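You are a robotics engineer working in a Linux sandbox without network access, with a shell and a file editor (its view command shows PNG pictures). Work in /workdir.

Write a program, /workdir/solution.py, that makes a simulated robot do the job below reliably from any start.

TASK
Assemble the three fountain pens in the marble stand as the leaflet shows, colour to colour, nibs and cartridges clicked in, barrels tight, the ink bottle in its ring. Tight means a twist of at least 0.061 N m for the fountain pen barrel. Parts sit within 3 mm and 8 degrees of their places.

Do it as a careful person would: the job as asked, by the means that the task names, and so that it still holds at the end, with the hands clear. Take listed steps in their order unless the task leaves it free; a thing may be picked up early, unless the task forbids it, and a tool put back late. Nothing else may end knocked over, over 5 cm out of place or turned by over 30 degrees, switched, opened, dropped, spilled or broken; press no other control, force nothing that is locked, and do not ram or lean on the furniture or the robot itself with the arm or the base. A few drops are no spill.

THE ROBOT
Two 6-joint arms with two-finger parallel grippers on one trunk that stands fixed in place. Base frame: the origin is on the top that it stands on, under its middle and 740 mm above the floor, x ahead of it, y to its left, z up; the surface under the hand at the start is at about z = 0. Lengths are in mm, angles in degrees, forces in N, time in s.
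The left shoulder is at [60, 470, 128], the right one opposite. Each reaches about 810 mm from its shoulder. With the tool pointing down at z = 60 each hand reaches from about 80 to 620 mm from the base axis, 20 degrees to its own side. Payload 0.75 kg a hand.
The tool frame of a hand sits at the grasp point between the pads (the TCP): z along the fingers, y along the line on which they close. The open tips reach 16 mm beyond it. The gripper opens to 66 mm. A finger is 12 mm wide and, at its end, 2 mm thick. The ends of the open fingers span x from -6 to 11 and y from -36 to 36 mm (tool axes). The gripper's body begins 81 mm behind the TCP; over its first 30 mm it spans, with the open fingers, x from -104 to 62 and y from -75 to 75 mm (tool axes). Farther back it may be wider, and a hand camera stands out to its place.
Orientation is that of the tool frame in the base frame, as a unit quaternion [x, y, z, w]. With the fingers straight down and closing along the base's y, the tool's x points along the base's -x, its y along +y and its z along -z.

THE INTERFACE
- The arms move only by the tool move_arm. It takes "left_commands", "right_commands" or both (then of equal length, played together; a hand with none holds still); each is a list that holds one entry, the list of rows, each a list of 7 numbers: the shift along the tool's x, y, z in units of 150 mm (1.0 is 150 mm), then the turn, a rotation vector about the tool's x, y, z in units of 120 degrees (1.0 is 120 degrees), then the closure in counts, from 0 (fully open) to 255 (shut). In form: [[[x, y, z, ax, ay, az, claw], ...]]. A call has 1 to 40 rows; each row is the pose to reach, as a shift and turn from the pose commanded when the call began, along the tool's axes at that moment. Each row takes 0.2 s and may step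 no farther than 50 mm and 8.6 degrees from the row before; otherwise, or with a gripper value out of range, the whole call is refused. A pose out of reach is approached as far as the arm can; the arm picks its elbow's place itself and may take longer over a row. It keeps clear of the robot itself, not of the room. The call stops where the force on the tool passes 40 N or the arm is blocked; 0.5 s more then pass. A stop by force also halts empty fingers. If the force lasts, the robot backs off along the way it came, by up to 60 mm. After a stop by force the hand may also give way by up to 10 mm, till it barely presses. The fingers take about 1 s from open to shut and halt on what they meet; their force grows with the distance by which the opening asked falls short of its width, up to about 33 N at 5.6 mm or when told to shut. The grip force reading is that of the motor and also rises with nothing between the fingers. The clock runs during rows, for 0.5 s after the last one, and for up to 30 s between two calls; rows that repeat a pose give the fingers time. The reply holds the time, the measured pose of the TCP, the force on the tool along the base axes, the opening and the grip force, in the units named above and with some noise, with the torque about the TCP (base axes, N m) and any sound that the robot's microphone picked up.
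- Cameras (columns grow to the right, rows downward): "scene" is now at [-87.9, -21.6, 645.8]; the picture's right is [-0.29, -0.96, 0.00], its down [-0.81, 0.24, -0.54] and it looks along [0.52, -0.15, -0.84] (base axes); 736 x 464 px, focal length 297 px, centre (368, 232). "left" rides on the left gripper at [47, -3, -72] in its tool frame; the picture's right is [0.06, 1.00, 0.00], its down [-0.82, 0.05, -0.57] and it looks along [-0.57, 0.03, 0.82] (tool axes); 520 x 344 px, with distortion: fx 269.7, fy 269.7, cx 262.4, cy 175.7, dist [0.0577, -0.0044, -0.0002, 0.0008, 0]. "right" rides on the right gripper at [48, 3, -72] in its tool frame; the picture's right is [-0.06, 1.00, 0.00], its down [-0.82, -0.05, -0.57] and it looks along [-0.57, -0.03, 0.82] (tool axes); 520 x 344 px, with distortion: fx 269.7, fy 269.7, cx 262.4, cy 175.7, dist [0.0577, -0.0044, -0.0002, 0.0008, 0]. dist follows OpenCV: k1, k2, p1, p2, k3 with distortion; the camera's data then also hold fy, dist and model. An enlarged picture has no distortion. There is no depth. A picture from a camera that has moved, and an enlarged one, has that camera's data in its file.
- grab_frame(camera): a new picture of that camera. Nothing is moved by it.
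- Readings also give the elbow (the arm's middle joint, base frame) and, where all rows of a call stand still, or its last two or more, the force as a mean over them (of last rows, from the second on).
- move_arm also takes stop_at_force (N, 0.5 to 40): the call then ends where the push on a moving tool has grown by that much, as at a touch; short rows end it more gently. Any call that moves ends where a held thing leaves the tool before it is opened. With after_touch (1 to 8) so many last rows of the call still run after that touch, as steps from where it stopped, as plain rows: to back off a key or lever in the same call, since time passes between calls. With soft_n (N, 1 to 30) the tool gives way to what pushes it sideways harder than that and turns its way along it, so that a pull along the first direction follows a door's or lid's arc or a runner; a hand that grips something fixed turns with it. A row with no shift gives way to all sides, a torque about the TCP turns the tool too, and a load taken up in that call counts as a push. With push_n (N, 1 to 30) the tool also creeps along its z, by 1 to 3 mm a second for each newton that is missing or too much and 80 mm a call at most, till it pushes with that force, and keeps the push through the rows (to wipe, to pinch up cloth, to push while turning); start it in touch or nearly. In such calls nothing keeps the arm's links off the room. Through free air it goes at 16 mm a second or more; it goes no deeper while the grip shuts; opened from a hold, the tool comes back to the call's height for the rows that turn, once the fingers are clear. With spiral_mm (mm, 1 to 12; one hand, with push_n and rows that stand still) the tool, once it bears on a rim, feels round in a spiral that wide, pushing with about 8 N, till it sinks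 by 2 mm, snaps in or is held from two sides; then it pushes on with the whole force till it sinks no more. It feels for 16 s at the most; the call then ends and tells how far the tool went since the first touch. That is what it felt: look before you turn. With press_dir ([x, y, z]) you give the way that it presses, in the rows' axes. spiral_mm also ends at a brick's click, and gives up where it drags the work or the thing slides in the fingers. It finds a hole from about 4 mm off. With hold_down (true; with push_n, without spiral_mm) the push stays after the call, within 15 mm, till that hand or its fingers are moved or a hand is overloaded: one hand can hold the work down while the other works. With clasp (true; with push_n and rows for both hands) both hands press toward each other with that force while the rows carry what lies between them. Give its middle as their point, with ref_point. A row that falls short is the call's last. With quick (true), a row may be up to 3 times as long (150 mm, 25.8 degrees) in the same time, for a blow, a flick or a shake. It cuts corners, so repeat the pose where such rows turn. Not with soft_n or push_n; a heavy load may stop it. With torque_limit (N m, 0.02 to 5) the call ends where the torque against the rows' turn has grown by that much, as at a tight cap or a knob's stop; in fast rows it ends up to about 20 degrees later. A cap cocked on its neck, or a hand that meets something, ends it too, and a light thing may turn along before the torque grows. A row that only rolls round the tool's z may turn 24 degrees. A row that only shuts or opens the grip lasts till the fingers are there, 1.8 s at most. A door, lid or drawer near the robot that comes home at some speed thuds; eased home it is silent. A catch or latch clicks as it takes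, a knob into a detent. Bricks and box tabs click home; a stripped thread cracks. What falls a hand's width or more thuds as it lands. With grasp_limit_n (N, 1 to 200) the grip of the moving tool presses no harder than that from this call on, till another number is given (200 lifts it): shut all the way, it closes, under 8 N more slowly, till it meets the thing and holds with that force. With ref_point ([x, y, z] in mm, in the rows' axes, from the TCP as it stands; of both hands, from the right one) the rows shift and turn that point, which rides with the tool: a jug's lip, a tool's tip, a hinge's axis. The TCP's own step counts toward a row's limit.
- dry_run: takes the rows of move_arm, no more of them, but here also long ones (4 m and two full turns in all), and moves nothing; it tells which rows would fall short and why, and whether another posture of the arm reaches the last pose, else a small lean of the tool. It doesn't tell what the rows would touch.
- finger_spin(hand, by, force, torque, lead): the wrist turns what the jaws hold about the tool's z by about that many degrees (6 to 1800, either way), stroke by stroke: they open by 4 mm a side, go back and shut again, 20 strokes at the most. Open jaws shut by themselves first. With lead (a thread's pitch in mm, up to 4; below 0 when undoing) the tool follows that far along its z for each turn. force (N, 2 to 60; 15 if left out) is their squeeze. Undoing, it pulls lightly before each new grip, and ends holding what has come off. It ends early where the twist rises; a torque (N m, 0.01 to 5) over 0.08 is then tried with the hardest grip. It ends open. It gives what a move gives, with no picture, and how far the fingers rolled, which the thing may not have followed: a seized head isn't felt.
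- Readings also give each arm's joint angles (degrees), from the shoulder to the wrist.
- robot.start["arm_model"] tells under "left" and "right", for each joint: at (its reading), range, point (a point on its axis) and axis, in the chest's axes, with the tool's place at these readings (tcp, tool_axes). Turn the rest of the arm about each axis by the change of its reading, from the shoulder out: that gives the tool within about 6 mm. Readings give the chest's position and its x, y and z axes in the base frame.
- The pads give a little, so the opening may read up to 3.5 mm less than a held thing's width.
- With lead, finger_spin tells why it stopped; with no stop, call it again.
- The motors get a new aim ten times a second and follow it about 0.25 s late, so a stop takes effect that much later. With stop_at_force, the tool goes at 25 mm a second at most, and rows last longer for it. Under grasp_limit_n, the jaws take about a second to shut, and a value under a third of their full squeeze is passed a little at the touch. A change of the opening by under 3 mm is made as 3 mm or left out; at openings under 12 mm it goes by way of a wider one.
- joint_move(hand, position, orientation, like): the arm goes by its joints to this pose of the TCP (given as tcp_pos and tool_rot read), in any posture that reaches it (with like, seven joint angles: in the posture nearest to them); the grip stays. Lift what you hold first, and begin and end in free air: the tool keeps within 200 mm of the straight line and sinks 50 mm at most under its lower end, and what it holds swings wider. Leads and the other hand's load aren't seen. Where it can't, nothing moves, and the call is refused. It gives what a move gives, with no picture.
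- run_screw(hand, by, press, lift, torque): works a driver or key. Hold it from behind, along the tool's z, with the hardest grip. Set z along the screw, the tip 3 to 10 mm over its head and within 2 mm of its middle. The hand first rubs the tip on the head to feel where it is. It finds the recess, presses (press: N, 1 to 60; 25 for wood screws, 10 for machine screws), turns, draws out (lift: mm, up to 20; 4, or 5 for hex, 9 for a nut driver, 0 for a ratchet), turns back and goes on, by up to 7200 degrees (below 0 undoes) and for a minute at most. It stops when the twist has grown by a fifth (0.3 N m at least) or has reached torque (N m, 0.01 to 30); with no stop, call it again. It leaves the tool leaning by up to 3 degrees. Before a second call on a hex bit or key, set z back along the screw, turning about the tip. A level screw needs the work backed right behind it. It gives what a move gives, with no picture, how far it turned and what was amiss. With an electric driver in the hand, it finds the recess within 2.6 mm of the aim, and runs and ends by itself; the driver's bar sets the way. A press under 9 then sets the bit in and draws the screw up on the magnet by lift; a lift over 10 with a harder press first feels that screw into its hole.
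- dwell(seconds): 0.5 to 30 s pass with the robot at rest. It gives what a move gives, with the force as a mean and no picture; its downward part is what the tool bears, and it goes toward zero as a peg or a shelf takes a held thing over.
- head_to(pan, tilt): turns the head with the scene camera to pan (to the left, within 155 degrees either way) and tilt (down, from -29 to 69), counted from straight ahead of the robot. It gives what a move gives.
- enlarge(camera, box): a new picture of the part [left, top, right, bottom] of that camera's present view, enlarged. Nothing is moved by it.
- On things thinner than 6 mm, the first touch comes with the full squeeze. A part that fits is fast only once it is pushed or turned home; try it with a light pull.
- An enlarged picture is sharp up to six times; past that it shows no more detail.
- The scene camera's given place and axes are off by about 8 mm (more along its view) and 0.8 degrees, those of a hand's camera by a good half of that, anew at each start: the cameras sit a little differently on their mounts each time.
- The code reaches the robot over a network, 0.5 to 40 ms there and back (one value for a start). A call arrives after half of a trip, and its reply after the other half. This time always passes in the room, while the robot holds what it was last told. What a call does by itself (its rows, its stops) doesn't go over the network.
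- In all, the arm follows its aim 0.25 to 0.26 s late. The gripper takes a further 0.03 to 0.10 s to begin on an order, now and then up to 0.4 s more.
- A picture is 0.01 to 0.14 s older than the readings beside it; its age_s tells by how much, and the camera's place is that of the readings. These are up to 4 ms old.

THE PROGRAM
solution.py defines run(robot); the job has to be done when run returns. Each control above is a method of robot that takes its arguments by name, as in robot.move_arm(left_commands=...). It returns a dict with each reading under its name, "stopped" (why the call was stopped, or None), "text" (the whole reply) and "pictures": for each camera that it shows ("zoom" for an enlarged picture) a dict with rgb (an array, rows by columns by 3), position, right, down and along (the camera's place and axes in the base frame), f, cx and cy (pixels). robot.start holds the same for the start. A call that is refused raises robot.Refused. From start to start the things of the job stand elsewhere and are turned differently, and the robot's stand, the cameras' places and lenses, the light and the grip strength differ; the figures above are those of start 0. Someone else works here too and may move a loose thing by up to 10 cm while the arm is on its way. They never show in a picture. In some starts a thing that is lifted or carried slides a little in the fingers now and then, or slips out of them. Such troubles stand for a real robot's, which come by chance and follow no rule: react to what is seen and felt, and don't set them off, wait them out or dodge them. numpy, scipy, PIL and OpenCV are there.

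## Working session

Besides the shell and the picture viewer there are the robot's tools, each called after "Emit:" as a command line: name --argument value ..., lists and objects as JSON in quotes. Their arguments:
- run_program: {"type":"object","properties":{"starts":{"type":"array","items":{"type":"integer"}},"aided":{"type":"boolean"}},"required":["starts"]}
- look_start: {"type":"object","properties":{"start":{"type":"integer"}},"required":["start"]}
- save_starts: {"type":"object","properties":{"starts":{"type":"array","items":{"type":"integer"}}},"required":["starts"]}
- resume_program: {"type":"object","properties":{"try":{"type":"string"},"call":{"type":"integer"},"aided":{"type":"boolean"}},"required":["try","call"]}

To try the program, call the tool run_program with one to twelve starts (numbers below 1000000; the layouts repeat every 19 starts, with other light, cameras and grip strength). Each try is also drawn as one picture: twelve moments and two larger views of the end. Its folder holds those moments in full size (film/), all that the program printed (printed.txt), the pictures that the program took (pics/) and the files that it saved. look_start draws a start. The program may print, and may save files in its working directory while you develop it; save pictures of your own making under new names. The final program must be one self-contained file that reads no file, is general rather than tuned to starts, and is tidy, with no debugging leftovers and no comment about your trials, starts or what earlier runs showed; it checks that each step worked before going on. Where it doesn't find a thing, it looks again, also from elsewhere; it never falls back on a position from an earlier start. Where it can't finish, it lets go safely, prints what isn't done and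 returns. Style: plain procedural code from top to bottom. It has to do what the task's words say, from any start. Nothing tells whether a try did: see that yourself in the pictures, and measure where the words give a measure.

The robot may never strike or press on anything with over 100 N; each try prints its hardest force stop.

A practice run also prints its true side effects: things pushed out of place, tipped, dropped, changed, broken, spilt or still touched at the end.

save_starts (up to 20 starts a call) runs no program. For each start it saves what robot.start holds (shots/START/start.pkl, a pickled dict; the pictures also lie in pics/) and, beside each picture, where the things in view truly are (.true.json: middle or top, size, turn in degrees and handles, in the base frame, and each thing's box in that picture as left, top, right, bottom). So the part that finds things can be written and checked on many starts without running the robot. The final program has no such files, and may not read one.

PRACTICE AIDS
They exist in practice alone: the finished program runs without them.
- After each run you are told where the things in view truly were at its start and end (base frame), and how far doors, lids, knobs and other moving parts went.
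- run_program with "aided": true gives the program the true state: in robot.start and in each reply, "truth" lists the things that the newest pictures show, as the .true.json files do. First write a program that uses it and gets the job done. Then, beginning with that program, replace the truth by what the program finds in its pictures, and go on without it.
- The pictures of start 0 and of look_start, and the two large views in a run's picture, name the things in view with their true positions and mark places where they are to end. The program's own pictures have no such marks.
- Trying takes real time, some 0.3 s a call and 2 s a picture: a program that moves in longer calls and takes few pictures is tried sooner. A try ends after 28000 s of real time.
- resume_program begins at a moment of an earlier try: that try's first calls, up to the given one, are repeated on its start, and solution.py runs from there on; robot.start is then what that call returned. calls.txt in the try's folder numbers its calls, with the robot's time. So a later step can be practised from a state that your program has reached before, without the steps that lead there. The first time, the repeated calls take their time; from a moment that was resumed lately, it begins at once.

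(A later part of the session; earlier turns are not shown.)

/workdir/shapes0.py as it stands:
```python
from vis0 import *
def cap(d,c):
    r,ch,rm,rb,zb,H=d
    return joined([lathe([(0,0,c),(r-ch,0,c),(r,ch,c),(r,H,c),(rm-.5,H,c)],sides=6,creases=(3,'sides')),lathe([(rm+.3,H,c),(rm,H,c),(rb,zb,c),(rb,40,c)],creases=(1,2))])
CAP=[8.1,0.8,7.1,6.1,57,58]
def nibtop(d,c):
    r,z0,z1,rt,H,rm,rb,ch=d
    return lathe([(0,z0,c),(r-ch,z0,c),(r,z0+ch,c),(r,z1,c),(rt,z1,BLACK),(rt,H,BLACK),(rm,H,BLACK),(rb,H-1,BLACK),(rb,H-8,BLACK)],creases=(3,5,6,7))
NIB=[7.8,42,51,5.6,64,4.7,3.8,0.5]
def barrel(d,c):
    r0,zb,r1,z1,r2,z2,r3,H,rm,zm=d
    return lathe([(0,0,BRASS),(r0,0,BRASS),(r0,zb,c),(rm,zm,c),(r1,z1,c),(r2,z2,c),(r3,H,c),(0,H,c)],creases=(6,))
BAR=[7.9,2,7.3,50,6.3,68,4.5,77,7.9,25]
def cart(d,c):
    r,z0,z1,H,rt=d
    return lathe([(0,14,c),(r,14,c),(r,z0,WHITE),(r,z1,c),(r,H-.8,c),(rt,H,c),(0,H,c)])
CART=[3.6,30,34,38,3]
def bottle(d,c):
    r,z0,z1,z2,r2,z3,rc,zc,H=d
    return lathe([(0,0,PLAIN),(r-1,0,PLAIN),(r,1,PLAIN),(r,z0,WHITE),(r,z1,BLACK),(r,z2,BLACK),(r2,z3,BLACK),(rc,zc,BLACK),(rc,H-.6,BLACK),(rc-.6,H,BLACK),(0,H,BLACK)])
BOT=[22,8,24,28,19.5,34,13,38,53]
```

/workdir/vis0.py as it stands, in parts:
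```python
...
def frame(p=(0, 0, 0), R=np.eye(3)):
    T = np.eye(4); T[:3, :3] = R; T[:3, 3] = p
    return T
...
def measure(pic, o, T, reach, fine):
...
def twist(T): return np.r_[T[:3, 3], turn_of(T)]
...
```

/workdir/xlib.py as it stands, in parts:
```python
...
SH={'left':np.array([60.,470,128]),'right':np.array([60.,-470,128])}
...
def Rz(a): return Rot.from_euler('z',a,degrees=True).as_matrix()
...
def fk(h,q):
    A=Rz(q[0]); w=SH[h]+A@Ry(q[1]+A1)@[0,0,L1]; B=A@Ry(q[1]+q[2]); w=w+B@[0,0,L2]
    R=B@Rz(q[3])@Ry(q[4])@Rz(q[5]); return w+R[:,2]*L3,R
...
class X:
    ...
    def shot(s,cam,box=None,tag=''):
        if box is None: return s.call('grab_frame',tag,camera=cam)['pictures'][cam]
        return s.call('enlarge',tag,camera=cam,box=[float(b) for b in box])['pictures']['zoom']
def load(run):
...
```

```bash
cd /workdir; sed -i "s/    ok \&= o\['inner'\] != o\['outer'\]$/    ok \&= (o['inner'] != o['outer']) \& (o['inner'] != PLAIN)/" vis0.py; grep -n "ok &=" vis0.py; time python3 m7.py
```

```text
139:    if not fine: ok &= (o['inner'] != o['outer']) & (o['inner'] != PLAIN)
164:    ok &= (o['inner'] != o['outer']) & (o['inner'] != PLAIN)
bar
sd [0.57 0.08 0.1  0.92 0.11 0.08 0.11]
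0 match 0.735 [ 7.6   2.17  7.69 50.    6.98 68.22  4.55 77.    7.67 25.  ]
3 match 0.760 [ 7.58  2.56  7.67 50.    6.92 69.32  4.55 77.    7.63 25.  ]
sd [0.28 0.08 0.1  0.78 0.11 0.07 0.1 ]
[ 0.03 -3.28 -0.3  -0.08  0.06  0.03]
[-0.43 -3.87  0.05 -0.06  0.08  0.01]
bot
sd [0.17 0.17 0.23 0.3  0.46 0.08 0.76]
0 match 0.431 [22.    9.04 24.63 28.88 18.73 35.04 13.16 37.79 53.  ]
3 match 0.450 [22.    9.6  25.08 28.93 18.66 35.17 13.22 37.51 53.  ]
sd [0.17 0.17 0.22 0.28 0.44 0.07 0.75]
[ 0.97 -4.84 -2.84  0.04  0.08  0.05]
[ 1.19 -3.78  0.01  0.4  -0.1  -0.11]
cap
sd [0.14 1.03 0.12 0.1  0.07]
0 match 0.876 [ 7.8   3.27  6.53  5.58 56.98 58.  ]
3 match 0.874 [ 7.78  3.44  6.52  5.57 56.98 58.  ]
sd [0.12 0.87 0.11 0.09 0.06]
[-4.52 -9.66  4.16 -2.25 -2.12 -2.1 ]
[ 0.4   3.48  1.55  1.06 -0.33  1.97]
nib
sd [1.45 0.3  0.05 0.1  0.1  1.45]
0 match 0.583 [ 7.8  42.86 52.33  5.9  64.    4.49  3.88  1.36]
3 match 0.615 [ 7.8  42.77 52.24  5.9  64.    4.36  3.8   1.27]
sd [1.44 0.25 0.04 0.06 0.09 1.44]
[-0.85 -6.12 -8.71 -2.45 -0.95  0.08]/workdir/vis0.py:173: RuntimeWarning: Mean of empty slice.
  c = apply(T, o['P'].mean(0)); a = c / c[2]; b = a + np.r_[d / pic['f'], 0]
numpy/_core/_methods.py:136: RuntimeWarning: invalid value encountered in divide
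  ret = um.true_divide(
numpy/_core/fromnumeric.py:3860: RuntimeWarning: Mean of empty slice.
  return _methods._mean(a, axis=axis, dtype=dtype,
numpy/_core/_methods.py:144: RuntimeWarning: invalid value encountered in scalar divide
  ret = ret.dtype.type(ret / rcount)
Traceback (most recent call last):
  File "/workdir/m7.py", line 19, in <module>
    r=fit([pic],S,T0,pr,B,T1); V.append(dict(raw=p,c=c,pics=[pic],T=r['T'],T0=T0,prior=pr,B=B))
  File "/workdir/vis0.py", line 183, in fit
    reach = max(2 if fine else 3, int(round(mm * pic['f'] / depth)))
                                      ~~~~~^^^^^^^^^^^^^^^^^^^^^^^
ValueError: cannot convert float NaN to integer

real	0m2.979s
user	0m3.544s
sys	0m0.251s
```

View /workdir/tmp/a.png

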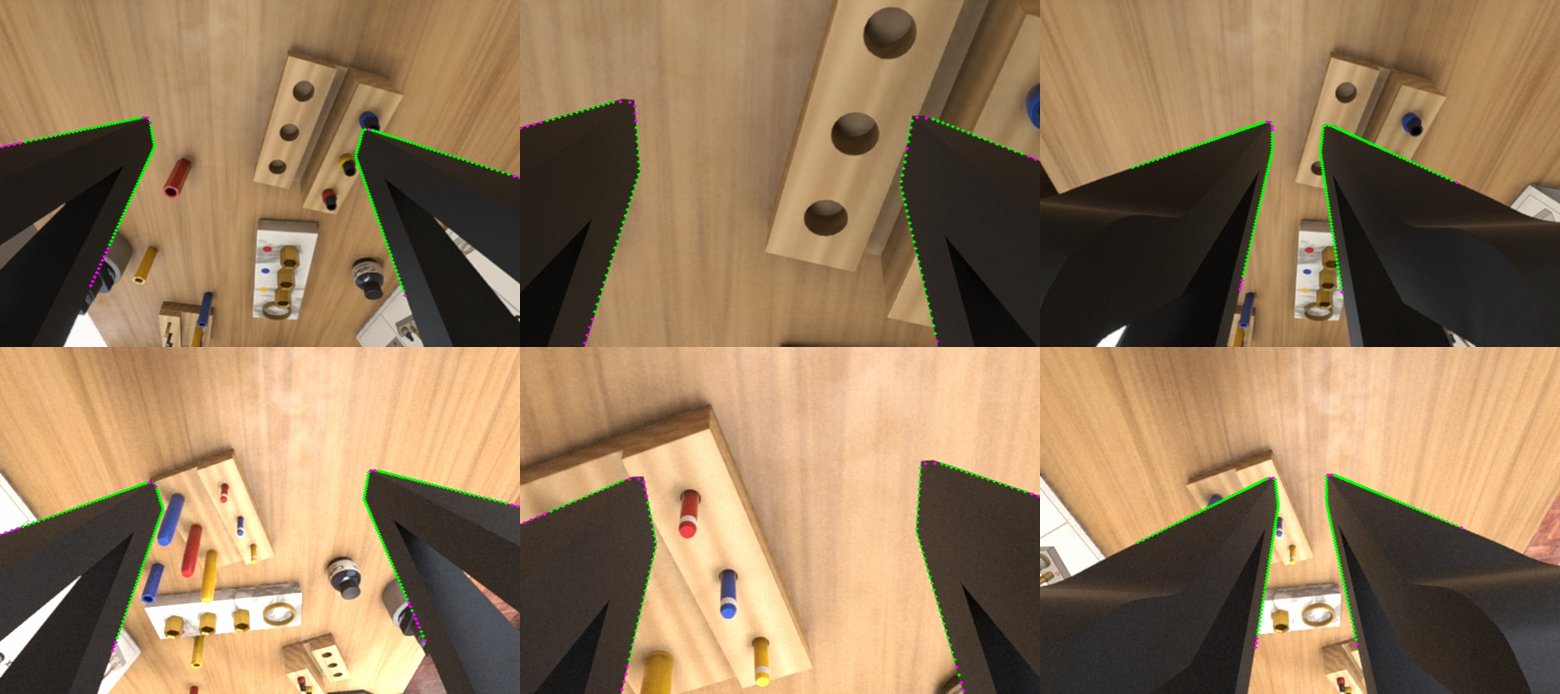

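View /workdir/start0/pics/000_scene.png

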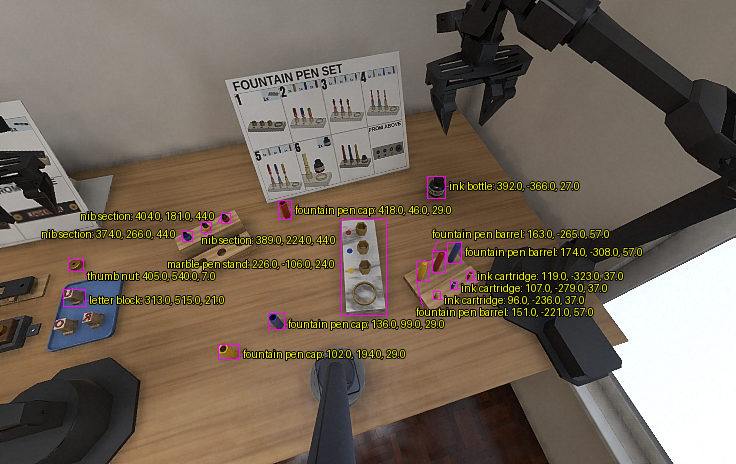

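```bash
cd /workdir; cat > t1.py <<'E'
from xlib import *
import json,glob
for s in range(19):
    st=pickle.load(open(f'shots/{s}/start.pkl','rb')); T={}
    things=[]
    for f in glob.glob(f'shots/{s}/pics/*.true.json')+glob.glob(f'shots/{s}/*.true.json'):
        d=json.load(open(f)); 
        if s==0 and 'scene' in f: print(str(d)[:900])
        if 'scene' in f: things=d
    things=things['things'] if isinstance(things,dict) else things
    e=[]
    for h in('left','right'):
        a=np.array(st[h+'_joint angles'])[[0,1,3,4,5,6]]*([-1,1,1,-1,1,-1] if h=='left' else 1); e.append(np.linalg.norm(fk(h,a)[0]-st[h+'_tcp_pos']))
    def d(p): return '%d/%d'%tuple(np.hypot(*(np.array(p[:2])-SH[h][:2])) for h in('left','right'))
    o={}
    for t in things:
        n=t['name']; c=[v for k,v in t.items() if k.startswith(('centre','center','middle'))][0]
        if 'stand' in n:
            y=[v for k,v in t.items() if 'yaw' in k or 'turn' in k][0]
            o['S']=[d(np.array(c)+Rz(y)@[x,5.87,0]) for x in(-80.2,-28.2,23.8,81.9)]
        elif 'cap' in n or 'nib' in n or 'bottle' in n: o.setdefault(n.split()[-1][:3],[]).append(d(c))
    print(s,np.round(e,1),' '.join(k+':'+','.join(v) for k,v in sorted(o.items())))
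print(st['left_tcp_pos'],st['left_tool_rot'],st['left_joint angles'],st.keys())
E
python3 t1.py
```

```text
{'time_s': 0.0, 'things': [{'name': 'marble pen stand', 'centre': [226.0, -106.0, 24.0], 'size': [236.0, 84.0, 48.0], 'yaw': 169.0, 'tilt': 0, 'foot_top_z': [0.0, 48.0], 'box': [341, 219, 386, 315]}, {'name': 'fountain pen cap', 'centre': [418.0, 46.0, 29.0], 'size': [16.0, 19.0, 58.0], 'yaw': -61.0, 'tilt': 0, 'foot_top_z': [0.0, 58.0], 'box': [278, 200, 291, 219]}, {'name': 'fountain pen cap', 'centre': [136.0, 99.0, 29.0], 'size': [16.0, 19.0, 58.0], 'yaw': -67.0, 'tilt': 0, 'foot_top_z': [0.0, 58.0], 'box': [268, 313, 284, 329]}, {'name': 'fountain pen cap', 'centre': [102.0, 194.0, 29.0], 'size': [16.0, 19.0, 58.0], 'yaw': -6.0, 'tilt': 0, 'foot_top_z': [0.0, 58.0], 'box': [218, 344, 239, 359]}, {'name': 'ink bottle', 'centre': [392.0, -366.0, 27.0], 'size': [44.0, 44.0, 53.0], 'yaw': -49.0, 'tilt': 0, 'foot_top_z': [0.0, 53.0], 'box': [427, 176, 445, 198]}, {'name': 'nib section', 
0 [0.5 0.4] S:644/420,617/401,594/389,572/383 bot:899/347 cap:554/628,378/574,279/665 sec:449/736,374/800,410/768
1 [0.5 0.5] S:482/572,528/525,576/480,629/431 bot:599/596 cap:310/649,598/367,470/470 sec:387/705,340/794,362/749
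2 [0.2 0.5] S:455/506,506/455,557/405,614/349 bot:630/470 cap:326/766,506/517,559/500 sec:447/609,380/696,413/652
3 [0.6 0.4] S:661/448,609/471,557/499,499/535 bot:836/342 cap:491/457,549/395,472/506 sec:338/636,252/724,295/680
4 [0.3 0.2] S:474/529,525/486,577/445,635/403 bot:509/431 cap:457/749,662/475,406/687 hol:300/663 sec:354/620,276/710,314/665
5 [0.6 0.2] S:639/488,594/484,550/486,503/495 bot:716/374 cap:498/446,407/543,463/694 sec:409/636,331/718,370/677
6 [0.4 0.3] S:543/467,540/508,542/550,550/599 bot:648/347 cap:485/457,345/621,299/645 sec:424/709,395/799,408/754
7 [0.4 0.5] S:444/586,486/535,530/485,580/428 bot:652/473 cap:344/828,541/550,413/705 hol:283/740 sec:334/695,286/784,308/740
8 [0.2 0.4] S:481/557,464/534,452/516,445/501 bot:658/489 cap:592/367,424/668,598/421 sec:374/652,293/734,333/692
9 [0.6 0.3] S:577/568,550/539,527/514,506/490 bot:545/404 cap:404/828,660/498,501/623 hol:291/666 sec:336/642,247/719,292/680
10 [0.2 0.3] S:495/504,517/522,543/544,576/574 bot:903/261 cap:419/695,561/407,631/388 hol:294/701 sec:347/656,288/746,315/701
11 [0.2 0.9] S:580/509,552/488,528/471,507/460 bot:443/690 cap:640/357,373/567,677/456 sec:420/591,363/681,390/637
12 [0.7 0.2] S:612/374,627/397,645/425,670/462 bot:478/612 cap:555/626,375/778,550/506 sec:437/563,358/650,397/607
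13 [0.3 0.4] S:595/348,645/296,696/244,754/186 bot:550/479 cap:531/787,636/408,485/532 sec:360/677,307/767,331/722
14 [0.4 0.5] S:506/439,495/466,489/497,489/535 bot:825/350 cap:233/743,271/861,309/637 sec:409/683,364/771,385/728
15 [0.3 0.3] S:421/597,469/549,517/502,572/450 bot:535/601 cap:246/738,326/870,447/650 hol:369/759 sec:421/731,366/812,392/771
16 [0.6 0.2] S:420/579,451/529,486/480,529/425 bot:676/487 cap:218/723,492/570,465/698 sec:319/738,254/823,285/780
17 [0.2 0.4] S:468/564,517/518,566/473,621/424 bot:667/273 cap:461/669,544/410,551/389 hol:315/686 sec:366/662,282/740,324/700
18 [0.5 0.2] S:468/566,516/520,564/475,620/427 bot:668/484 cap:215/810,523/419,565/569 sec:340/608,284/688,310/648
[395.6, 469.5, 203.7] [0.002, 1.0, 0.001, -0.006] [0.2, -3.8, 0.0, 99.2, -0.1, 85.4, -0.1] dict_keys(['stopped', 'text', 'clock', 'left_tcp_pos', 'left_tool_rot', 'left_force', 'left_torque', 'left_width', 'left_grasp_force', 'left_joint angles', 'left_elbow', 'right_tcp_pos', 'right_tool_rot', 'right_force', 'right_torque', 'right_width', 'right_grasp_force', 'right_joint angles', 'right_elbow', 'chest position', 'chest axes', 'head pan, tilt', 'pictures', 'arm_model'])
```

```bash
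cd /workdir; cat m4.py m5.py m6.py; python3 - <<'E'
from xlib import *
L,P=load('runs/005_start0')
for i in (26,27,28,29,30): 
    p=P[i]; print(i,p['tag'],{k:p[k] for k in p if k not in('rgb','state','truth','file','tag')})
print([e['args'] for e in L if e['name']=='enlarge'][:12])
print([e['r']['text'] for e in L if e['name']=='move_arm'][2])
E
```

```text
from m1 import *
import xlib,pickle
from xlib import Ry,SH,L1,A1,L2,L3
from scipy.optimize import least_squares
S=stand(D)
def torques(h,q):
    A=Rz(q[0]); o=SH[h]; e=o+A@Ry(q[1]+A1)@[0,0,L1]; B=A@Ry(q[1]+q[2]); w=e+B@[0,0,L2]; E=B@Rz(q[3]); R=E@Ry(q[4])@Rz(q[5])
    m=[(0.8,o+0.7*(e-o)),(0.75,e+0.6*(w-e)),(0.8,w+R@[-10,0,85])]
    t=lambda a,p,ms: sum(k*np.cross(c-p,[0,0,-9.81e-3])@a for k,c in ms)
    return np.array([0,t(A[:,1],o,m),t(A[:,1],e,m[1:]),t(B[:,2],w,m[2:]),t(E[:,1],w,m[2:]),0])
def obs(run,W):
    L,P=load(run); O={'left':[],'right':[]}
    for i,p in enumerate(P):
        if p['tag'] not in('stand','sock','full'): continue
        p=undist(p); pic=prepare(p); C=cam_frame(p); T0=inv(C)@W; B=apply(inv(C)@tool(p),fingers(66))
        T1=shift_search(pic,S,T0,B,40)
        r=fit([pic],S,T0,np.diag([1/400]*3+[1/25]*3),B,T1,stages=((8,0),(5,0),(3,0),(2,0),(1,0),(.5,1),(.3,1)))
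        if r['match']>0.7: O[p['cam']].append((p,r['T']))
        else: print('bad',i,r['match'])
    return O
CAL={}
for run,c,yaw in (('runs/005_start0',(226,-106),169),('runs/006_start1',(294,-30),-89),('runs/006_start9',(308,-1),-179)):
  OO=obs(run,frame((*c,0),Rz(yaw)))
  for h,O in OO.items():
    if len(O)<5: continue
    M=[inv(tool(p))@cam_frame(p) for p,_ in O]; M0=M[0]@untwist(np.mean([twist(inv(M[0])@m) for m in M],0))
    Q=[xlib.ik(h,t[:3,3],t[:3,:3]) for t in [cam_frame(p)@inv(M0) for p,_ in O]]; TQ=[torques(h,q) for q in Q]
    def res(x):
        W=frame((c[0]+x[12],c[1]+x[13],0),Rz(yaw+x[14])); r=[]
        for (p,T),q,tq in zip(O,Q,TQ):
            C=W@inv(T); A=frame(*xlib.fk(h,q+x[:6]+np.r_[0,x[15:19],0]*tq))@untwist(x[6:12])@M0
            r.append(np.r_[(C@inv(M0))[:3,3]-(A@inv(M0))[:3,3],turn_of(C@inv(A))*3]/0.2)
        return np.r_[np.ravel(r),x[:6]/3,x[6:9]/4,x[9:12]/.5,x[12:15]/.3,x[15:19]/[.5,.5,2,2]]
    s=least_squares(res,np.zeros(19)); x=s.x; r=s.fun[:6*len(O)].reshape(-1,6)/[1,1,1,3,3,3]*.2; sd=np.sqrt(np.diag(inv(s.jac.T@s.jac)))
    print(run,h,len(O),'off',x[:6],'mount',x[6:12],'W',x[12:15],'c',x[15:],'res',r.std(0)); print('    sd',sd, 'tq',np.mean(TQ,0),'M0',M0[:3,3])
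    CAL[run,h]=dict(x=x,M0=M0,M=untwist(x[6:12])@M0)
pickle.dump(CAL,open('tmp/cal.pkl','wb'))
from m1 import *
import pickle
from scipy.optimize import least_squares
def fing(d,w):
    xa,xc,za,ta,tb,xd,td,xe,te=d
    y=w/2; z0=-30
    f=loft([(xd,y+td,z0),(xe,y+td,z0),(xe,y+te,z0),(xd,y+te,z0)],[(xc,y+tb,za),(xa,y+tb,za),(xa,y+ta,za),(xc,y+ta,za)],BLACK)
    g=loft([(xd,-y-te,z0),(xe,-y-te,z0),(xe,-y-td,z0),(xd,-y-td,z0)],[(xc,-y-ta,za),(xa,-y-ta,za),(xa,-y-tb,za),(xc,-y-tb,za)],BLACK)
    s=joined([f,g]); s['edges']=s['edges'][s['edges'][:,2]>z0+5]; return s
if __name__=='__main__':
  CAL=pickle.load(open('tmp/cal.pkl','rb')); d=np.array([6,-6,16,2,0,-18,0,18,22.]); V=[]
  for run in('runs/006_start1','runs/006_start9'):
    L,P=load(run)
    for h in('left','right'):
        pp=[p for p in P if p['cam']==h and p['tag'].startswith('fing') and p['state'][h+'_width']>10]
        V.append(dict(raw=pp,pics=[prepare(p) for p in pp],w=[p['state'][h+'_width'] for p in pp],T=inv(CAL[run,h]['M']),T0=inv(CAL[run,h]['M']),M0=CAL[run,h]['M0']))
  n=len(d)
  for it,(reach,fine) in enumerate([(20,0)]*3+[(10,0)]*3+[(5,0)]*2+[(2,1)]*4):
    H=np.zeros((n+24,)*2); b=np.zeros(n+24); H[:n,:n]=np.eye(n)/100; rs=[]
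    for k,v in enumerate(V):
        sl=np.r_[0:n,n+6*k:n+6*k+6]; pr=np.diag([1/.5**2,1/.5**2,1/2**2,1/.2**2,1/.2**2,1/.5**2])*30
        H[n+6*k:n+6*k+6,n+6*k:n+6*k+6]+=pr; b[n+6*k:n+6*k+6]-=pr@twist(inv(v['T0'])@v['T']); v['res']=dict(M=[])
        for pic,w in zip(v['pics'],v['w']):
            F=fing(d,w); dS=np.stack([(fing(d+1e-5*e,w)['edges'][:,:3]-F['edges'][:,:3])/1e-5 for e in np.eye(n)],-1)
            m=measure(pic,outline(F,v['T']),v['T'],int(reach*(2 if pic['f']>400 and not fine else 1)),fine); r,J=residuals(m,v['T']); J=np.c_[np.einsum('ij,ijk->ik',J[:,:3],dS[m['index']]),J]
            m['good']=m['strength']/(1+(r/max(reach*.5,.7))**2)**2; v['res']['M'].append(m); wt=m['good']*m['weight']; H[np.ix_(sl,sl)]+=J.T@(J*wt[:,None]); b[sl]+=J.T@(wt*r); rs+=list(r[m['strength']>.5])
    x=np.linalg.solve(H,b); d=d+x[:n]+1e-4
    for k,v in enumerate(V): v['T']=v['T']@untwist(x[n+6*k:n+6*k+6])
    if it%4==3: print(d,np.median(np.abs(rs)))
  for v in V: print(twist(inv(v['T'])@v['T0']),twist(inv(v['T'])@inv(v['M0'])))
  ims=[draw(v['raw'][i],v['pics'][i],fing(d,v['w'][i]),v['T'],None,v['res'],1) for v in (V[0],V[3]) for i in(0,3,6)]
  cv2.imwrite('tmp/a.png',np.vstack([np.hstack(ims[:3]),np.hstack(ims[3:])])[:,:,::-1])
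exec(open('m4.py').read().split('CAL={}')[0])
for run,c,yaw,h in (('runs/005_start0',(226,-106),169,'right'),('runs/006_start1',(294,-30),-89,'right'),('runs/006_start1',(294,-30),-89,'left')):
    O=obs(run,frame((*c,0),Rz(yaw)))[h]
    M=[inv(tool(p))@cam_frame(p) for p,_ in O]; M0=M[0]@untwist(np.mean([twist(inv(M[0])@m) for m in M],0))
    Q=np.array([xlib.ik(h,t[:3,3],t[:3,:3]) for t in [cam_frame(p)@inv(M0) for p,_ in O]]); TQ=np.array([torques(h,q) for q in Q]); dQ=np.r_[np.zeros((1,6)),np.diff(Q,axis=0)]
    for name,F in (('none',0*Q),('grav',TQ-TQ.mean(0)),('gain',(Q-Q.mean(0))/50),('back',np.tanh(dQ)),('sin',None)):
        def res(x):
            W=frame((c[0]+x[12],c[1]+x[13],x[21]),Rz(yaw+x[14])); r=[]
            for k,((p,T),q) in enumerate(zip(O,Q)):
                d=x[15:21]*F[k] if F is not None else x[15:21]*np.sin(np.radians(2*q))+x[22:28]*np.cos(np.radians(2*q))
                C=W@inv(T); A=frame(*xlib.fk(h,q+x[:6]+d))@untwist(x[6:12])@M0
                r.append(np.r_[(C@inv(M0))[:3,3]-(A@inv(M0))[:3,3],turn_of(C@inv(A))*3]/0.2)
            return np.r_[np.ravel(r),x[:6]/3,x[6:9]/4,x[9:12]/.5,x[12:14]/5,x[14]/.3,x[15:21]/1,x[21]/3,x[22:]/.5]
        s=least_squares(res,np.zeros(28)); x=s.x; r=s.fun[:6*len(O)].reshape(-1,6)/[1,1,1,3,3,3]*.2
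        print(name,'off',x[:6],'m',x[6:9],'W',x[[12,13,21,14]],'c',x[15:21],'res',r.std(0))
26 sockz {'position': array([ 225.3, -112.5,  158.9]), 'right': array([ 0.05,  1.  , -0.01]), 'down': array([ 0.82, -0.03,  0.57]), 'along': array([ 0.57, -0.04, -0.82]), 'f': 679.8, 'cx': 250.3, 'cy': 339.4, 'age_s': 0.027, 'cam': 'right'}
27 barrel {'position': array([  68.2, -287.4,  213. ]), 'right': array([-0.2 ,  0.98, -0.01]), 'down': array([0.8 , 0.17, 0.57]), 'along': array([ 0.56,  0.1 , -0.82]), 'f': 269.7, 'cx': 262.4, 'cy': 175.7, 'fy': 269.7, 'dist': array([ 0.06, -0.  , -0.  ,  0.  ,  0.  ]), 'model': 'radial', 'age_s': 0.044, 'cam': 'right'}
28 barrelz {'position': array([  68.2, -287.4,  212.9]), 'right': array([-0.2 ,  0.98, -0.01]), 'down': array([0.8 , 0.17, 0.57]), 'along': array([ 0.56,  0.1 , -0.82]), 'f': 679.8, 'cx': 241.4, 'cy': 198.9, 'age_s': 0.018, 'cam': 'right'}
29 barrel {'position': array([ 177.2, -362.4,  211.2]), 'right': array([-0.99, -0.11,  0.01]), 'down': array([-0.09,  0.82,  0.57]), 'along': array([-0.07,  0.56, -0.82]), 'f': 269.7, 'cx': 262.4, 'cy': 175.7, 'fy': 269.7, 'dist': array([ 0.06, -0.  , -0.  ,  0.  ,  0.  ]), 'model': 'radial', 'age_s': 0.028, 'cam': 'right'}
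30 barrelz {'position': array([ 177.2, -362.4,  211.2]), 'right': array([-0.99, -0.11,  0.01]), 'down': array([-0.09,  0.82,  0.57]), 'along': array([-0.07,  0.56, -0.82]), 'f': 680.1, 'cx': 254.0, 'cy': 192.7, 'age_s': 0.035, 'cam': 'right'}
[{'camera': 'right', 'box': [0.0, 0.0, 520.0, 344.0]}, {'camera': 'right', 'box': [147.52151748843173, 41.49279177110115, 355.52151748843175, 179.09279177110113]}, {'camera': 'right', 'box': [155.09299102959704, 45.61331019518262, 363.09299102959704, 183.2133101951826]}, {'camera': 'right', 'box': [162.39926368174696, 39.98955355170138, 370.39926368174696, 177.58955355170139]}, {'camera': 'right', 'box': [165.9702071862236, 96.58709356441106, 373.9702071862236, 234.18709356441104]}, {'camera': 'right', 'box': [160.884829571853, 99.07748920346485, 368.884829571853, 236.67748920346486]}, {'camera': 'right', 'box': [162.2173059667448, 124.21918846965558, 370.2173059667448, 261.81918846965556]}, {'camera': 'right', 'box': [163.95156206423468, 117.0955915456896, 371.9515620642347, 254.69559154568958]}, {'camera': 'left', 'box': [167.56748690558845, 120.54229286537617, 340.9008202389218, 235.20895953204285]}, {'camera': 'left', 'box': [176.14401337830526, 119.84863976457811, 349.47734671163863, 234.5153064312448]}, {'camera': 'left', 'box': [148.429798406047, 114.73737829234965, 356.429798406047, 252.33737829234963]}, {'camera': 'left', 'box': [157.95744749881408, 113.94451763797538, 365.9574474988141, 251.5445176379754]}]
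clock: 6.4
left_tcp_pos: [395.6, 469.6, 203.2]
left_tool_rot: [0.0, 1.0, 0.002, -0.006]
left_force: [2.0, 0.6, 1.1]
left_torque: [-0.05, 0.19, -0.02]
left_width: 66.0
left_grasp_force: 0.0
left_joint angles: [0.2, -3.8, 0.0, 99.2, -0.2, 85.4, 0.2]
left_elbow: [98.9, 470.0, 431.1]
right_tcp_pos: [195.8, -56.9, 125.2]
right_tool_rot: [0.492, 0.853, -0.093, 0.151]
right_force: [-2.7, -11.7, -3.1]
right_torque: [0.26, 0.1, 0.03]
right_width: 66.0
right_grasp_force: 0.0
right_joint angles: [77.8, 27.3, 0.0, 73.2, -13.1, 95.2, 138.3]
right_elbow: [100.0, -284.0, 366.9]
right joints allow a turn about the tool's z of: [30.0, -310.0]
chest position: [0.1, 0.0, 128.0]
chest axes: [[1.0, 0.0, 0.0], [0.0, 1.0, 0.0], [0.0, 0.0, 1.0]]
head pan, tilt: [-16.7, 57.4]
```

```bash
mkdir -p /workdir/src; cd /workdir/src
cat > a_geometry.py <<'E'
"""Assembles three fountain pens in the marble stand and sets the ink bottle in its ring.

Things are found with the head camera and measured with the hand cameras, by fitting
the outline of a known shape to the edges in a picture. Lengths are in mm, angles in
degrees, and poses are 4 x 4 matrices. A part's origin is the middle of its lower end.
"""
import cv2
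import numpy as np
from numpy.linalg import inv, norm
from scipy.spatial.transform import Rotation


# ---------------------------------------------------------------- poses

def shift(x=0.0, y=0.0, z=0.0):
    pose = np.eye(4)
    pose[:3, 3] = x, y, z
    return pose


def turn(x=0.0, y=0.0, z=0.0):
    pose = np.eye(4)
    pose[:3, :3] = cv2.Rodrigues(np.radians(np.array([x, y, z], float)))[0]
    return pose


def to_twist(pose):
    """A pose as six numbers: its shift and its rotation vector."""
    return np.r_[pose[:3, 3], Rotation.from_matrix(pose[:3, :3]).as_rotvec(degrees=True)]


def from_twist(twist):
    return shift(*twist[:3]) @ turn(*twist[3:])


def apply(pose, points):
    return np.asarray(points, float) @ pose[:3, :3].T + pose[:3, 3]


def unit(vectors):
    return vectors / np.maximum(norm(vectors, axis=-1, keepdims=True), 1e-9)


def turn_between(a, b):
    """The shortest turn that takes direction a to direction b."""
    axis = np.cross(a, b)
    return turn(*unit(axis) * np.degrees(np.arctan2(norm(axis), np.dot(a, b))))


def lean_of(pose):
    return np.degrees(np.arccos(np.clip(pose[2, 2], -1, 1)))


def ramp(x, low, high):
    return np.clip((x - low) / (high - low), 0, 1)


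E
cat > b_shapes.py <<'E'
# ---------------------------------------------------------------- shapes
# A shape has triangles, which hide what lies behind them, and short pieces of edge:
# point, direction, the two faces' normals, their materials, mark, length.
# An edge with a mark shows even where it is not part of the silhouette.

RED, BLUE, YELLOW, BRASS, MARBLE, BLACK, WHITE, PLAIN = range(8)
COLOURS = {RED: 'red', BLUE: 'blue', YELLOW: 'yellow'}


def lathe(profile, sides=72, creases=(), ribs=False):
    """A turned or six-sided solid. Profile rows: radius, height, material up to the next row."""
    def ring(radius, height, count):
        angle = (np.arange(count + 1) + 0.5) * 2 * np.pi / count
        radius = radius / np.cos(np.pi / count) if count == 6 else radius
        return np.c_[radius * np.cos(angle), radius * np.sin(angle), np.full(count + 1, height)]

    def add(a, b, normal1, normal2, material1, material2, mark):
        length = norm(b[0] - a[0])
        pieces = max(1, round(length))
        rest = np.tile([material1, material2, mark, length / pieces], (sides, 1))
        for along in (np.arange(pieces) + 0.5) / pieces:
            edges.append(np.c_[a + (b - a) * along, (b - a) / length, normal1, normal2, rest])

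    edges, triangles, before = [], [], None
    angle = (np.arange(sides) + 1.0) * 2 * np.pi / sides
    for i, ((r0, z0, material), (r1, z1, _)) in enumerate(zip(profile, profile[1:])):
        normal = unit(np.c_[(z1 - z0) * np.cos(angle), (z1 - z0) * np.sin(angle), np.full(sides, r0 - r1)])
        low, high = ring(r0, z0, sides), ring(r1, z1, sides)
        if before and r0 > 0:
            add(low[:-1], low[1:], before[0], normal, before[1], material, before[1] != material or i in creases)
        if z1 != z0 and min(r0, r1) > 0:
            add(low[:-1], high[:-1], np.roll(normal, 1, 0), normal, material, material, ribs and z1 > z0)
        low, high = ring(r0, z0, min(sides, 18)), ring(r1, z1, min(sides, 18))
        triangles += [np.stack([low[:-1], low[1:], high[1:]], 1), np.stack([low[:-1], high[1:], high[:-1]], 1)]
        before = normal, material
    return {'edges': np.vstack(edges), 'triangles': np.vstack(triangles)}


def loft(low, high, material):
    """A solid between two rectangles, each given as x from, x to, y from, y to, z."""
    corners = np.array([p for a, b, c, d, z in (low, high) for p in ((a, c, z), (b, c, z), (b, d, z), (a, d, z))], float)
    faces = [(3, 2, 1, 0), (4, 5, 6, 7)] + [(i, (i + 1) % 4, (i + 1) % 4 + 4, i + 4) for i in range(4)]
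    normals, edges = {}, []
    for face in faces:
        for i in range(4):
            normals[face[i - 1], face[i]] = unit(np.cross(corners[face[2]] - corners[face[0]], corners[face[3]] - corners[face[1]]))
    for (i, j), normal in normals.items():
        if i < j:
            side = corners[j] - corners[i]
            pieces = max(1, round(norm(side)))
            edges += [[*(corners[i] + side * along), *unit(side), *normal, *normals[j, i], material, material, 0, norm(side) / pieces]
                      for along in (np.arange(pieces) + 0.5) / pieces]
    return {'edges': np.array(edges), 'triangles': corners[[t for a, b, c, d in faces for t in ((a, b, c), (a, c, d))]]}


def placed(shape, pose):
    edges = shape['edges'].copy()
    edges[:, :3] = apply(pose, edges[:, :3])
    for k in (3, 6, 9):
        edges[:, k:k + 3] = edges[:, k:k + 3] @ pose[:3, :3].T
    return {'edges': edges, 'triangles': apply(pose, shape['triangles'])}


def joined(shapes):
    return {key: np.vstack([shape[key] for shape in shapes]) for key in ('edges', 'triangles')}


SLAB_TOP = 24.05
SOCKETS = {RED: (-80.2, 5.87), BLUE: (-28.2, 5.87), YELLOW: (23.8, 5.87)}
RING = (81.9, 0.0)


def stand_shape():
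    top = SLAB_TOP
    socket = lathe([(13, top, MARBLE), (12.02, top, BRASS), (12.02, 48, BRASS), (10.44, 48, BRASS), (8.62, 46, BRASS), (8.62, top, BRASS)], 6, (2, 3))
    ring = lathe([(27, top, MARBLE), (25.82, top, BRASS), (25.82, 32.07, BRASS), (22.71, 32.07, BRASS), (22.71, top, MARBLE), (21.7, top, MARBLE)])
    pieces = [loft((-117.2, 117.2, -41.55, 41.55, 2.7), (-117.2, 117.2, -41.55, 41.55, top), MARBLE), placed(ring, shift(*RING))]
    for colour, (x, y) in SOCKETS.items():
        dot = lathe([(8, top + 0.2, MARBLE), (6.95, top + 0.2, colour), (0, top + 0.2, colour)], 36)
        pieces += [placed(socket, shift(x, y)), placed(dot, shift(x, -26.17))]
    return joined(pieces)


def part_shape(kind, c):
    if kind == 'cap':
        return joined([lathe([(0, 0, c), (7.1, 0, c), (7.9, 0.8, c), (7.9, 58, c), (6.1, 58, c)], 6, (3,), True),
                       lathe([(6.9, 58, c), (6.55, 58, c), (5.6, 57, c), (5.6, 40, c)], creases=(1, 2))])
    if kind == 'nib':
        return lathe([(0, 20, PLAIN), (4, 20, BLACK), (5.4, 42, c), (7.8, 42, c), (7.8, 52, c), (5.9, 52, BLACK), (5.9, 64, BLACK), (4.4, 64, BLACK),
                      (3.8, 63, BLACK), (3.8, 56, BLACK)], creases=(4, 6, 7, 8))
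    if kind == 'cartridge':
        return lathe([(0, 0, c), (3.6, 0, c), (3.6, 30, WHITE), (3.6, 34, c), (3.6, 37.2, c), (3, 38, c), (0, 38, c)])
    if kind == 'barrel':
        return lathe([(0, 0, BRASS), (7.6, 0, BRASS), (7.6, 2.5, c), (7.67, 50, c), (6.92, 69.3, c), (4.55, 77, c), (0, 77, c)], creases=(5,))
    return lathe([(0, 0, PLAIN), (21, 0, PLAIN), (22, 1, PLAIN), (22, 9.6, WHITE), (22, 25.1, BLACK), (22, 28.9, BLACK), (18.7, 35.2, BLACK),
                  (13.2, 37.5, BLACK), (13.2, 52.4, BLACK), (12.6, 53, BLACK), (0, 53, BLACK)])


def finger_shape(width):
    """Both fingers in the tool frame. Only their front part has edges to measure."""
    def finger(z):
        tip, root = np.array([-1.14, 8.63, -0.11, 2.22]), np.array([-17.48, 17.91, 4.51, 22.38])
        a, b, c, d = tip + (root - tip) * (15.94 - z) / 45.94
        return (a, b, width / 2 + c, width / 2 + d, z), (a, b, -width / 2 - d, -width / 2 - c, z)

    shape = joined([loft(root, tip, BLACK) for root, tip in zip(finger(-65), finger(15.94))])
    return {'edges': shape['edges'][shape['edges'][:, 2] > -25], 'triangles': shape['triangles']}


E
cat > c_fit.py <<'E'
# ---------------------------------------------------------------- fitting shapes to pictures

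NOTHING = np.zeros((0, 3, 3))
STAGES = ((3, False), (2, False), (1, False), (0.6, False), (0.3, True), (0.2, True))


def prepare(shot):
    """A picture, with a map for each material of how much every pixel looks like it."""
    rgb = shot['rgb'].astype(np.float32)
    log = np.log(cv2.GaussianBlur(rgb, (0, 0), 1.0) + 10)
    a, b, light = log[..., 0] - log[..., 1], log[..., 1] - log[..., 2], log.mean(2)
    maps = [ramp(a - 0.7 * np.maximum(b, 0), 0.1, 0.55),
            ramp(-b - 0.3 * a, -0.1, 0.3),
            ramp(b - np.maximum(a - 0.3, 0), 0.4, 0.95),
            ramp(b, 0.1, 0.5),
            ramp(np.hypot(a - 0.03, b - 0.03), 0.35, 0.1),
            ramp(np.hypot(a, b), 0.35, 0.15) * ramp(light, 4.6, 4.0),
            ramp(np.hypot(a - 0.05, b - 0.05), 0.4, 0.15) * ramp(light, 3.9, 4.4)]
    return {'f': shot['f'], 'centre': np.array([shot['cx'], shot['cy']]) - 0.5, 'pose': camera_of(shot),
            'rgb': cv2.GaussianBlur(rgb, (0, 0), 0.7), 'maps': np.stack(maps).astype(np.float32)}


def camera_of(shot):
    u, _, v = np.linalg.svd(np.array([shot['right'], shot['down'], shot['along']]).T)
    pose = shift(*shot['position'])
    pose[:3, :3] = u @ v
    return pose


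def pixels(picture, points):
    return points[..., :2] / points[..., 2:] * picture['f'] + picture['centre']


def sample(image, where):
    where = where.astype(np.float32)
    return cv2.remap(image, where[..., 0], where[..., 1], cv2.INTER_LINEAR, borderMode=cv2.BORDER_REPLICATE)


def hidden(points, triangles):
    """Which points lie behind one of the triangles, seen from the origin."""
    a, b, c = triangles.transpose(1, 0, 2)
    volume = (np.cross(a, b) * c).sum(1)
    a, b, c, volume = (v[volume < -1e-6] for v in (a, b, c, volume))
    u, v, w = points @ np.cross(a, b).T, points @ np.cross(b, c).T, points @ np.cross(c, a).T
    return ((u < 0) & (v < 0) & (w < 0) & ((u + v + w) * 0.994 < volume)).any(1)


def chosen(table, keep):
    return {key: column[keep] for key, column in table.items()}


def outline(shape, pose, blockers):
    """The edge points that a camera at the origin sees of a shape."""
    edges = shape['edges']
    ray = unit(inv(pose)[:3, 3] - edges[:, :3])
    facing1, facing2 = (ray * edges[:, 6:9]).sum(1), (ray * edges[:, 9:12]).sum(1)
    rim = (facing1 > 0) != (facing2 > 0)
    keep = rim | ((edges[:, 14] > 0) & (np.minimum(facing1, facing2) > 0.08))
    edges, ray, rim, first = edges[keep], ray[keep], rim[keep], facing1[keep] > 0
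    outward = np.where(rim[:, None], edges[:, 6:9] + edges[:, 9:12], np.cross(edges[:, 6:9], edges[:, 3:6]))
    side = np.cross(ray, edges[:, 3:6])
    seen_length = norm(side, axis=1)
    side = unit(side * np.sign((side * outward).sum(1))[:, None]) @ pose[:3, :3].T
    points = apply(pose, edges[:, :3])
    triangles = np.vstack([apply(pose, shape['triangles']), blockers])
    visible = (points[:, 2] > 20) & (seen_length > 0.15) & ~hidden(points + 0.3 * side * rim[:, None], triangles)
    return chosen({'point': edges[:, :3], 'normal': unit(side[:, :2]), 'weight': edges[:, 15] * seen_length, 'index': np.flatnonzero(keep),
                   'inner': np.where(first, edges[:, 12], edges[:, 13]).astype(int),
                   'outer': np.where(rim, -1, edges[:, 13]).astype(int)}, visible)


def in_picture(picture, marks, pose, by_material):
    where = pixels(picture, apply(pose, marks['point']))
    keep = ((where > 4) & (where < np.array(picture['rgb'].shape[1::-1]) - 5)).all(1)
    if by_material:
        keep &= (marks['inner'] != marks['outer']) & (marks['inner'] != PLAIN)
    return chosen({**marks, 'pixel': where}, keep)


def edge_strength(picture, marks, reach, fine):
    """How much of an edge there is along each mark's normal, in half pixels out to reach."""
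    steps = np.arange(-2 * reach - 3, 2 * reach + 4) / 2
    where = marks['pixel'][:, None] + steps[None, :, None] * marks['normal'][:, None]
    if fine:
        tangent = (marks['normal'][:, ::-1] * [1, -1])[:, None]
        colour = sum(sample(picture['rgb'], where + k * tangent) for k in (-1.5, 0, 1.5)) / 3
        change = colour[:, 4:-2] - colour[:, 2:-4]
        level = np.median(colour.mean(2), axis=1, keepdims=True) + 30
        return 6 * np.sqrt(0.3 * change.mean(2) ** 2 + 2 * change.var(2)) / level
    strength = np.zeros((len(where), 4 * reach + 1), np.float32)
    for material in range(PLAIN):
        sign = ((marks['inner'] == material) * 1.0 - (marks['outer'] == material)) / np.where(marks['outer'] >= 0, 2, 1)
        if sign.any():
            likeness = sample(picture['maps'][material], where[sign != 0])
            strength[sign != 0] += (likeness[:, :-6] - likeness[:, 6:]) * sign[sign != 0, None]
    return strength


def find_edges(picture, marks, reach, fine):
    """Adds to the marks where the nearest clear edge lies, and how clear it is."""
    strength = edge_strength(picture, marks, reach, fine)
    steps = np.arange(-2 * reach, 2 * reach + 1) / 2
    peak = np.zeros(strength.shape, bool)
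    peak[:, 1:-1] = (strength[:, 1:-1] >= strength[:, :-2]) & (strength[:, 1:-1] > strength[:, 2:])
    score = np.where(peak, np.minimum(strength, 0.7) * np.exp(-0.7 * (steps / reach) ** 2), 0)
    rows, best = np.arange(len(score)), np.clip(score.argmax(1), 1, len(steps) - 2)
    a, b, c = (strength[rows, best + k] for k in (-1, 0, 1))
    offset = steps[best] + 0.5 * np.clip(0.5 * (a - c) / np.minimum(a - 2 * b + c, -1e-6), -0.5, 0.5)
    return {**marks, 'aim': (marks['pixel'] * marks['normal']).sum(1) + offset, 'clear': ramp(score[rows, best], 0.07, 0.3)}


def misfit(picture, marks, pose):
    """The marks' distances from their edges, and how a twist of the pose changes them."""
    points = apply(pose, marks['point'])
    normal, depth = marks['normal'], points[:, 2:]
    slope = np.c_[normal, -(normal * points[:, :2] / depth).sum(1)] * picture['f'] / depth @ pose[:3, :3]
    return marks['aim'] - (pixels(picture, points) * normal).sum(1), np.c_[slope, np.radians(np.cross(marks['point'], slope))]


def slide_onto(picture, shape, pose, blockers, reach):
    """Slides a shape across the picture, by up to reach pixels, to where its colours fit best."""
    marks = in_picture(picture, outline(shape, pose, blockers), pose, True)
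    if len(marks['point']) < 10:
        return pose
    stride = max(1.5, reach / 22)
    steps = np.arange(-reach, reach + 1, stride)
    offsets = np.stack(np.meshgrid(steps, steps), -1).reshape(-1, 2)
    marks = chosen(marks, slice(None, None, 1 + len(marks['point']) // 400))
    score = np.zeros(len(offsets))
    for material in np.unique(marks['inner']):
        some = chosen(marks, marks['inner'] == material)
        where, across = some['pixel'][:, None] + offsets, max(2, stride) * some['normal'][:, None]
        score += some['weight'] @ (sample(picture['maps'][material], where - across) - sample(picture['maps'][material], where + across))
    middle = apply(pose, marks['point'].mean(0))
    middle = middle / middle[2]
    best = offsets[(score * (1 - 0.15 * (norm(offsets, axis=1) / reach) ** 2)).argmax()]
    return turn_between(middle, middle + np.r_[best / picture['f'], 0]) @ pose


def fit(views, expected, spread, start, stages=STAGES):
    """Fits one pose, in the camera's frame, to views of (picture, shape, blockers).

    spread is the covariance of the twist from the expected pose. Returns the pose, its
    covariance, and the share and length of the outline that lies on edges.
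    """
    pose, prior = start, inv(spread)
    information, on_edge, length = prior, 0.0, 0.0
    for reach_mm, fine in stages:
        found = []
        for picture, shape, blockers in views:
            marks = in_picture(picture, outline(shape, pose, blockers), pose, not fine)
            if len(marks['point']):
                depth = np.median(apply(pose, marks['point'])[:, 2])
                reach = max(2 if fine else 3, round(reach_mm * picture['f'] / depth))
                found.append((picture, find_edges(picture, marks, reach, fine), reach))
        for tolerance in (0.6, 0.4, 0.3, 0.25):
            information, pull, on_edge, length = prior.copy(), -prior @ to_twist(inv(expected) @ pose), 0.0, 0.0
            for picture, marks, reach in found:
                miss, slope = misfit(picture, marks, pose)
                scale = max(0.5, reach * tolerance)
                weight = 0.25 * marks['clear'] * marks['weight'] / (scale + miss ** 2 / scale) ** 2
                information += slope.T @ (slope * weight[:, None])
                pull += slope.T @ (weight * miss)
                on_edge += marks['weight'] @ ((np.abs(miss) < max(1.0, 0.35 * reach)) & (marks['clear'] > 0.3))
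                length += marks['weight'].sum()
            pose = pose @ from_twist(np.linalg.solve(information, pull))
    return {'pose': pose, 'spread': inv(information), 'match': on_edge / max(length, 1e-6), 'length': length}


E
cd ..; python3 - <<'E'
import pickle,numpy as np
for s in (0,3,14):
    st=pickle.load(open(f'shots/{s}/start.pkl','rb'))
    for c,p in st['pictures'].items(): print(s,c,p['rgb'].shape,{k:np.round(v,3) for k,v in p.items() if k in('f','cx','cy','dist')})
E
python3 - <<'E'
import json,glob
for s in (4,7,9,10,15,17):
  for f in glob.glob(f'/workdir/shots/{s}/pics/*scene*.true.json'):
    for t in json.load(open(f))['things']:
        if any(k in t['name'] for k in('holder','leaflet','rack','nib')) : print(s,t['name'],t['centre'],t['size'],t['yaw'])
E
```

```text
0 scene (464, 736, 3) {'f': np.float64(296.9), 'cx': np.float64(368.0), 'cy': np.float64(232.0)}
0 right (344, 520, 3) {'f': np.float64(269.7), 'cx': np.float64(262.4), 'cy': np.float64(175.7), 'dist': array([ 0.058, -0.004, -0.   ,  0.001,  0.   ])}
0 left (344, 520, 3) {'f': np.float64(269.7), 'cx': np.float64(262.4), 'cy': np.float64(175.7), 'dist': array([ 0.058, -0.004, -0.   ,  0.001,  0.   ])}
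3 scene (464, 736, 3) {'f': np.float64(354.5), 'cx': np.float64(368.0), 'cy': np.float64(232.0)}
3 right (344, 520, 3) {'f': np.float64(269.7), 'cx': np.float64(262.4), 'cy': np.float64(175.7), 'dist': array([ 0.058, -0.004, -0.   ,  0.001,  0.   ])}
3 left (344, 520, 3) {'f': np.float64(269.7), 'cx': np.float64(262.4), 'cy': np.float64(175.7), 'dist': array([ 0.058, -0.004, -0.   ,  0.001,  0.   ])}
14 scene (464, 736, 3) {'f': np.float64(350.0), 'cx': np.float64(368.0), 'cy': np.float64(232.0)}
14 right (344, 520, 3) {'f': np.float64(269.7), 'cx': np.float64(262.4), 'cy': np.float64(175.7), 'dist': array([ 0.058, -0.004, -0.   ,  0.001,  0.   ])}
14 left (344, 520, 3) {'f': np.float64(269.7), 'cx': np.float64(262.4), 'cy': np.float64(175.7), 'dist': array([ 0.058, -0.004, -0.   ,  0.001,  0.   ])}
4 nib section [184.0, 138.0, 44.0] [16.0, 16.0, 64.0] 85.0
4 nib section [193.0, 228.0, 44.0] [16.0, 16.0, 64.0] 85.0
4 nib section [188.0, 183.0, 44.0] [16.0, 16.0, 64.0] 85.0
4 cartridge holder [307.0, -273.0, 16.0] [144.0, 100.0, 32.0] -106.0
4 nib holder [159.0, 186.0, 27.0] [144.0, 100.0, 54.0] -95.0
7 nib section [254.0, 198.0, 44.0] [16.0, 16.0, 64.0] 74.0
7 nib section [278.0, 284.0, 44.0] [16.0, 16.0, 64.0] 74.0
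7 nib section [266.0, 241.0, 44.0] [16.0, 16.0, 64.0] 74.0
7 fountain pen leaflet [586.0, 26.0, 133.0] [420.0, 193.0, 265.0] -89.0
7 cartridge holder [275.0, -235.0, 16.0] [144.0, 100.0, 32.0] -96.0
7 nib holder [237.0, 249.0, 27.0] [144.0, 100.0, 54.0] -106.0
9 nib section [189.0, 159.0, 44.0] [16.0, 16.0, 64.0] 110.0
9 nib section [159.0, 243.0, 44.0] [16.0, 16.0, 64.0] 110.0
9 nib section [174.0, 201.0, 44.0] [16.0, 16.0, 64.0] 110.0
9 cartridge holder [298.0, -184.0, 16.0] [144.0, 100.0, 32.0] -74.0
9 nib holder [146.0, 191.0, 27.0] [144.0, 100.0, 54.0] -70.0
10 nib section [227.0, 165.0, 44.0] [16.0, 16.0, 64.0] 76.0
10 nib section [249.0, 252.0, 44.0] [16.0, 16.0, 64.0] 76.0
10 nib section [238.0, 209.0, 44.0] [16.0, 16.0, 64.0] 76.0
10 nib holder [209.0, 216.0, 27.0] [144.0, 100.0, 54.0] -104.0
10 cartridge holder [372.0, -177.0, 16.0] [144.0, 100.0, 32.0] -104.0
15 nib section [375.0, 190.0, 44.0] [16.0, 16.0, 64.0] 91.0
15 nib section [373.0, 280.0, 44.0] [16.0, 16.0, 64.0] 91.0
15 nib section [374.0, 235.0, 44.0] [16.0, 16.0, 64.0] 91.0
15 nib holder [344.0, 234.0, 27.0] [144.0, 100.0, 54.0] -89.0
15 fountain pen leaflet [580.0, 15.0, 133.0] [420.0, 193.0, 265.0] -92.0
17 nib section [259.0, 162.0, 44.0] [16.0, 16.0, 64.0] 105.0
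17 nib section [236.0, 249.0, 44.0] [16.0, 16.0, 64.0] 105.0
17 nib section [248.0, 205.0, 44.0] [16.0, 16.0, 64.0] 105.0
17 nib holder [219.0, 198.0, 27.0] [144.0, 100.0, 54.0] -75.0
17 fountain pen leaflet [553.0, 6.0, 133.0] [420.0, 193.0, 265.0] -98.0
17 cartridge holder [264.0, -258.0, 16.0] [144.0, 100.0, 32.0] -91.0
```

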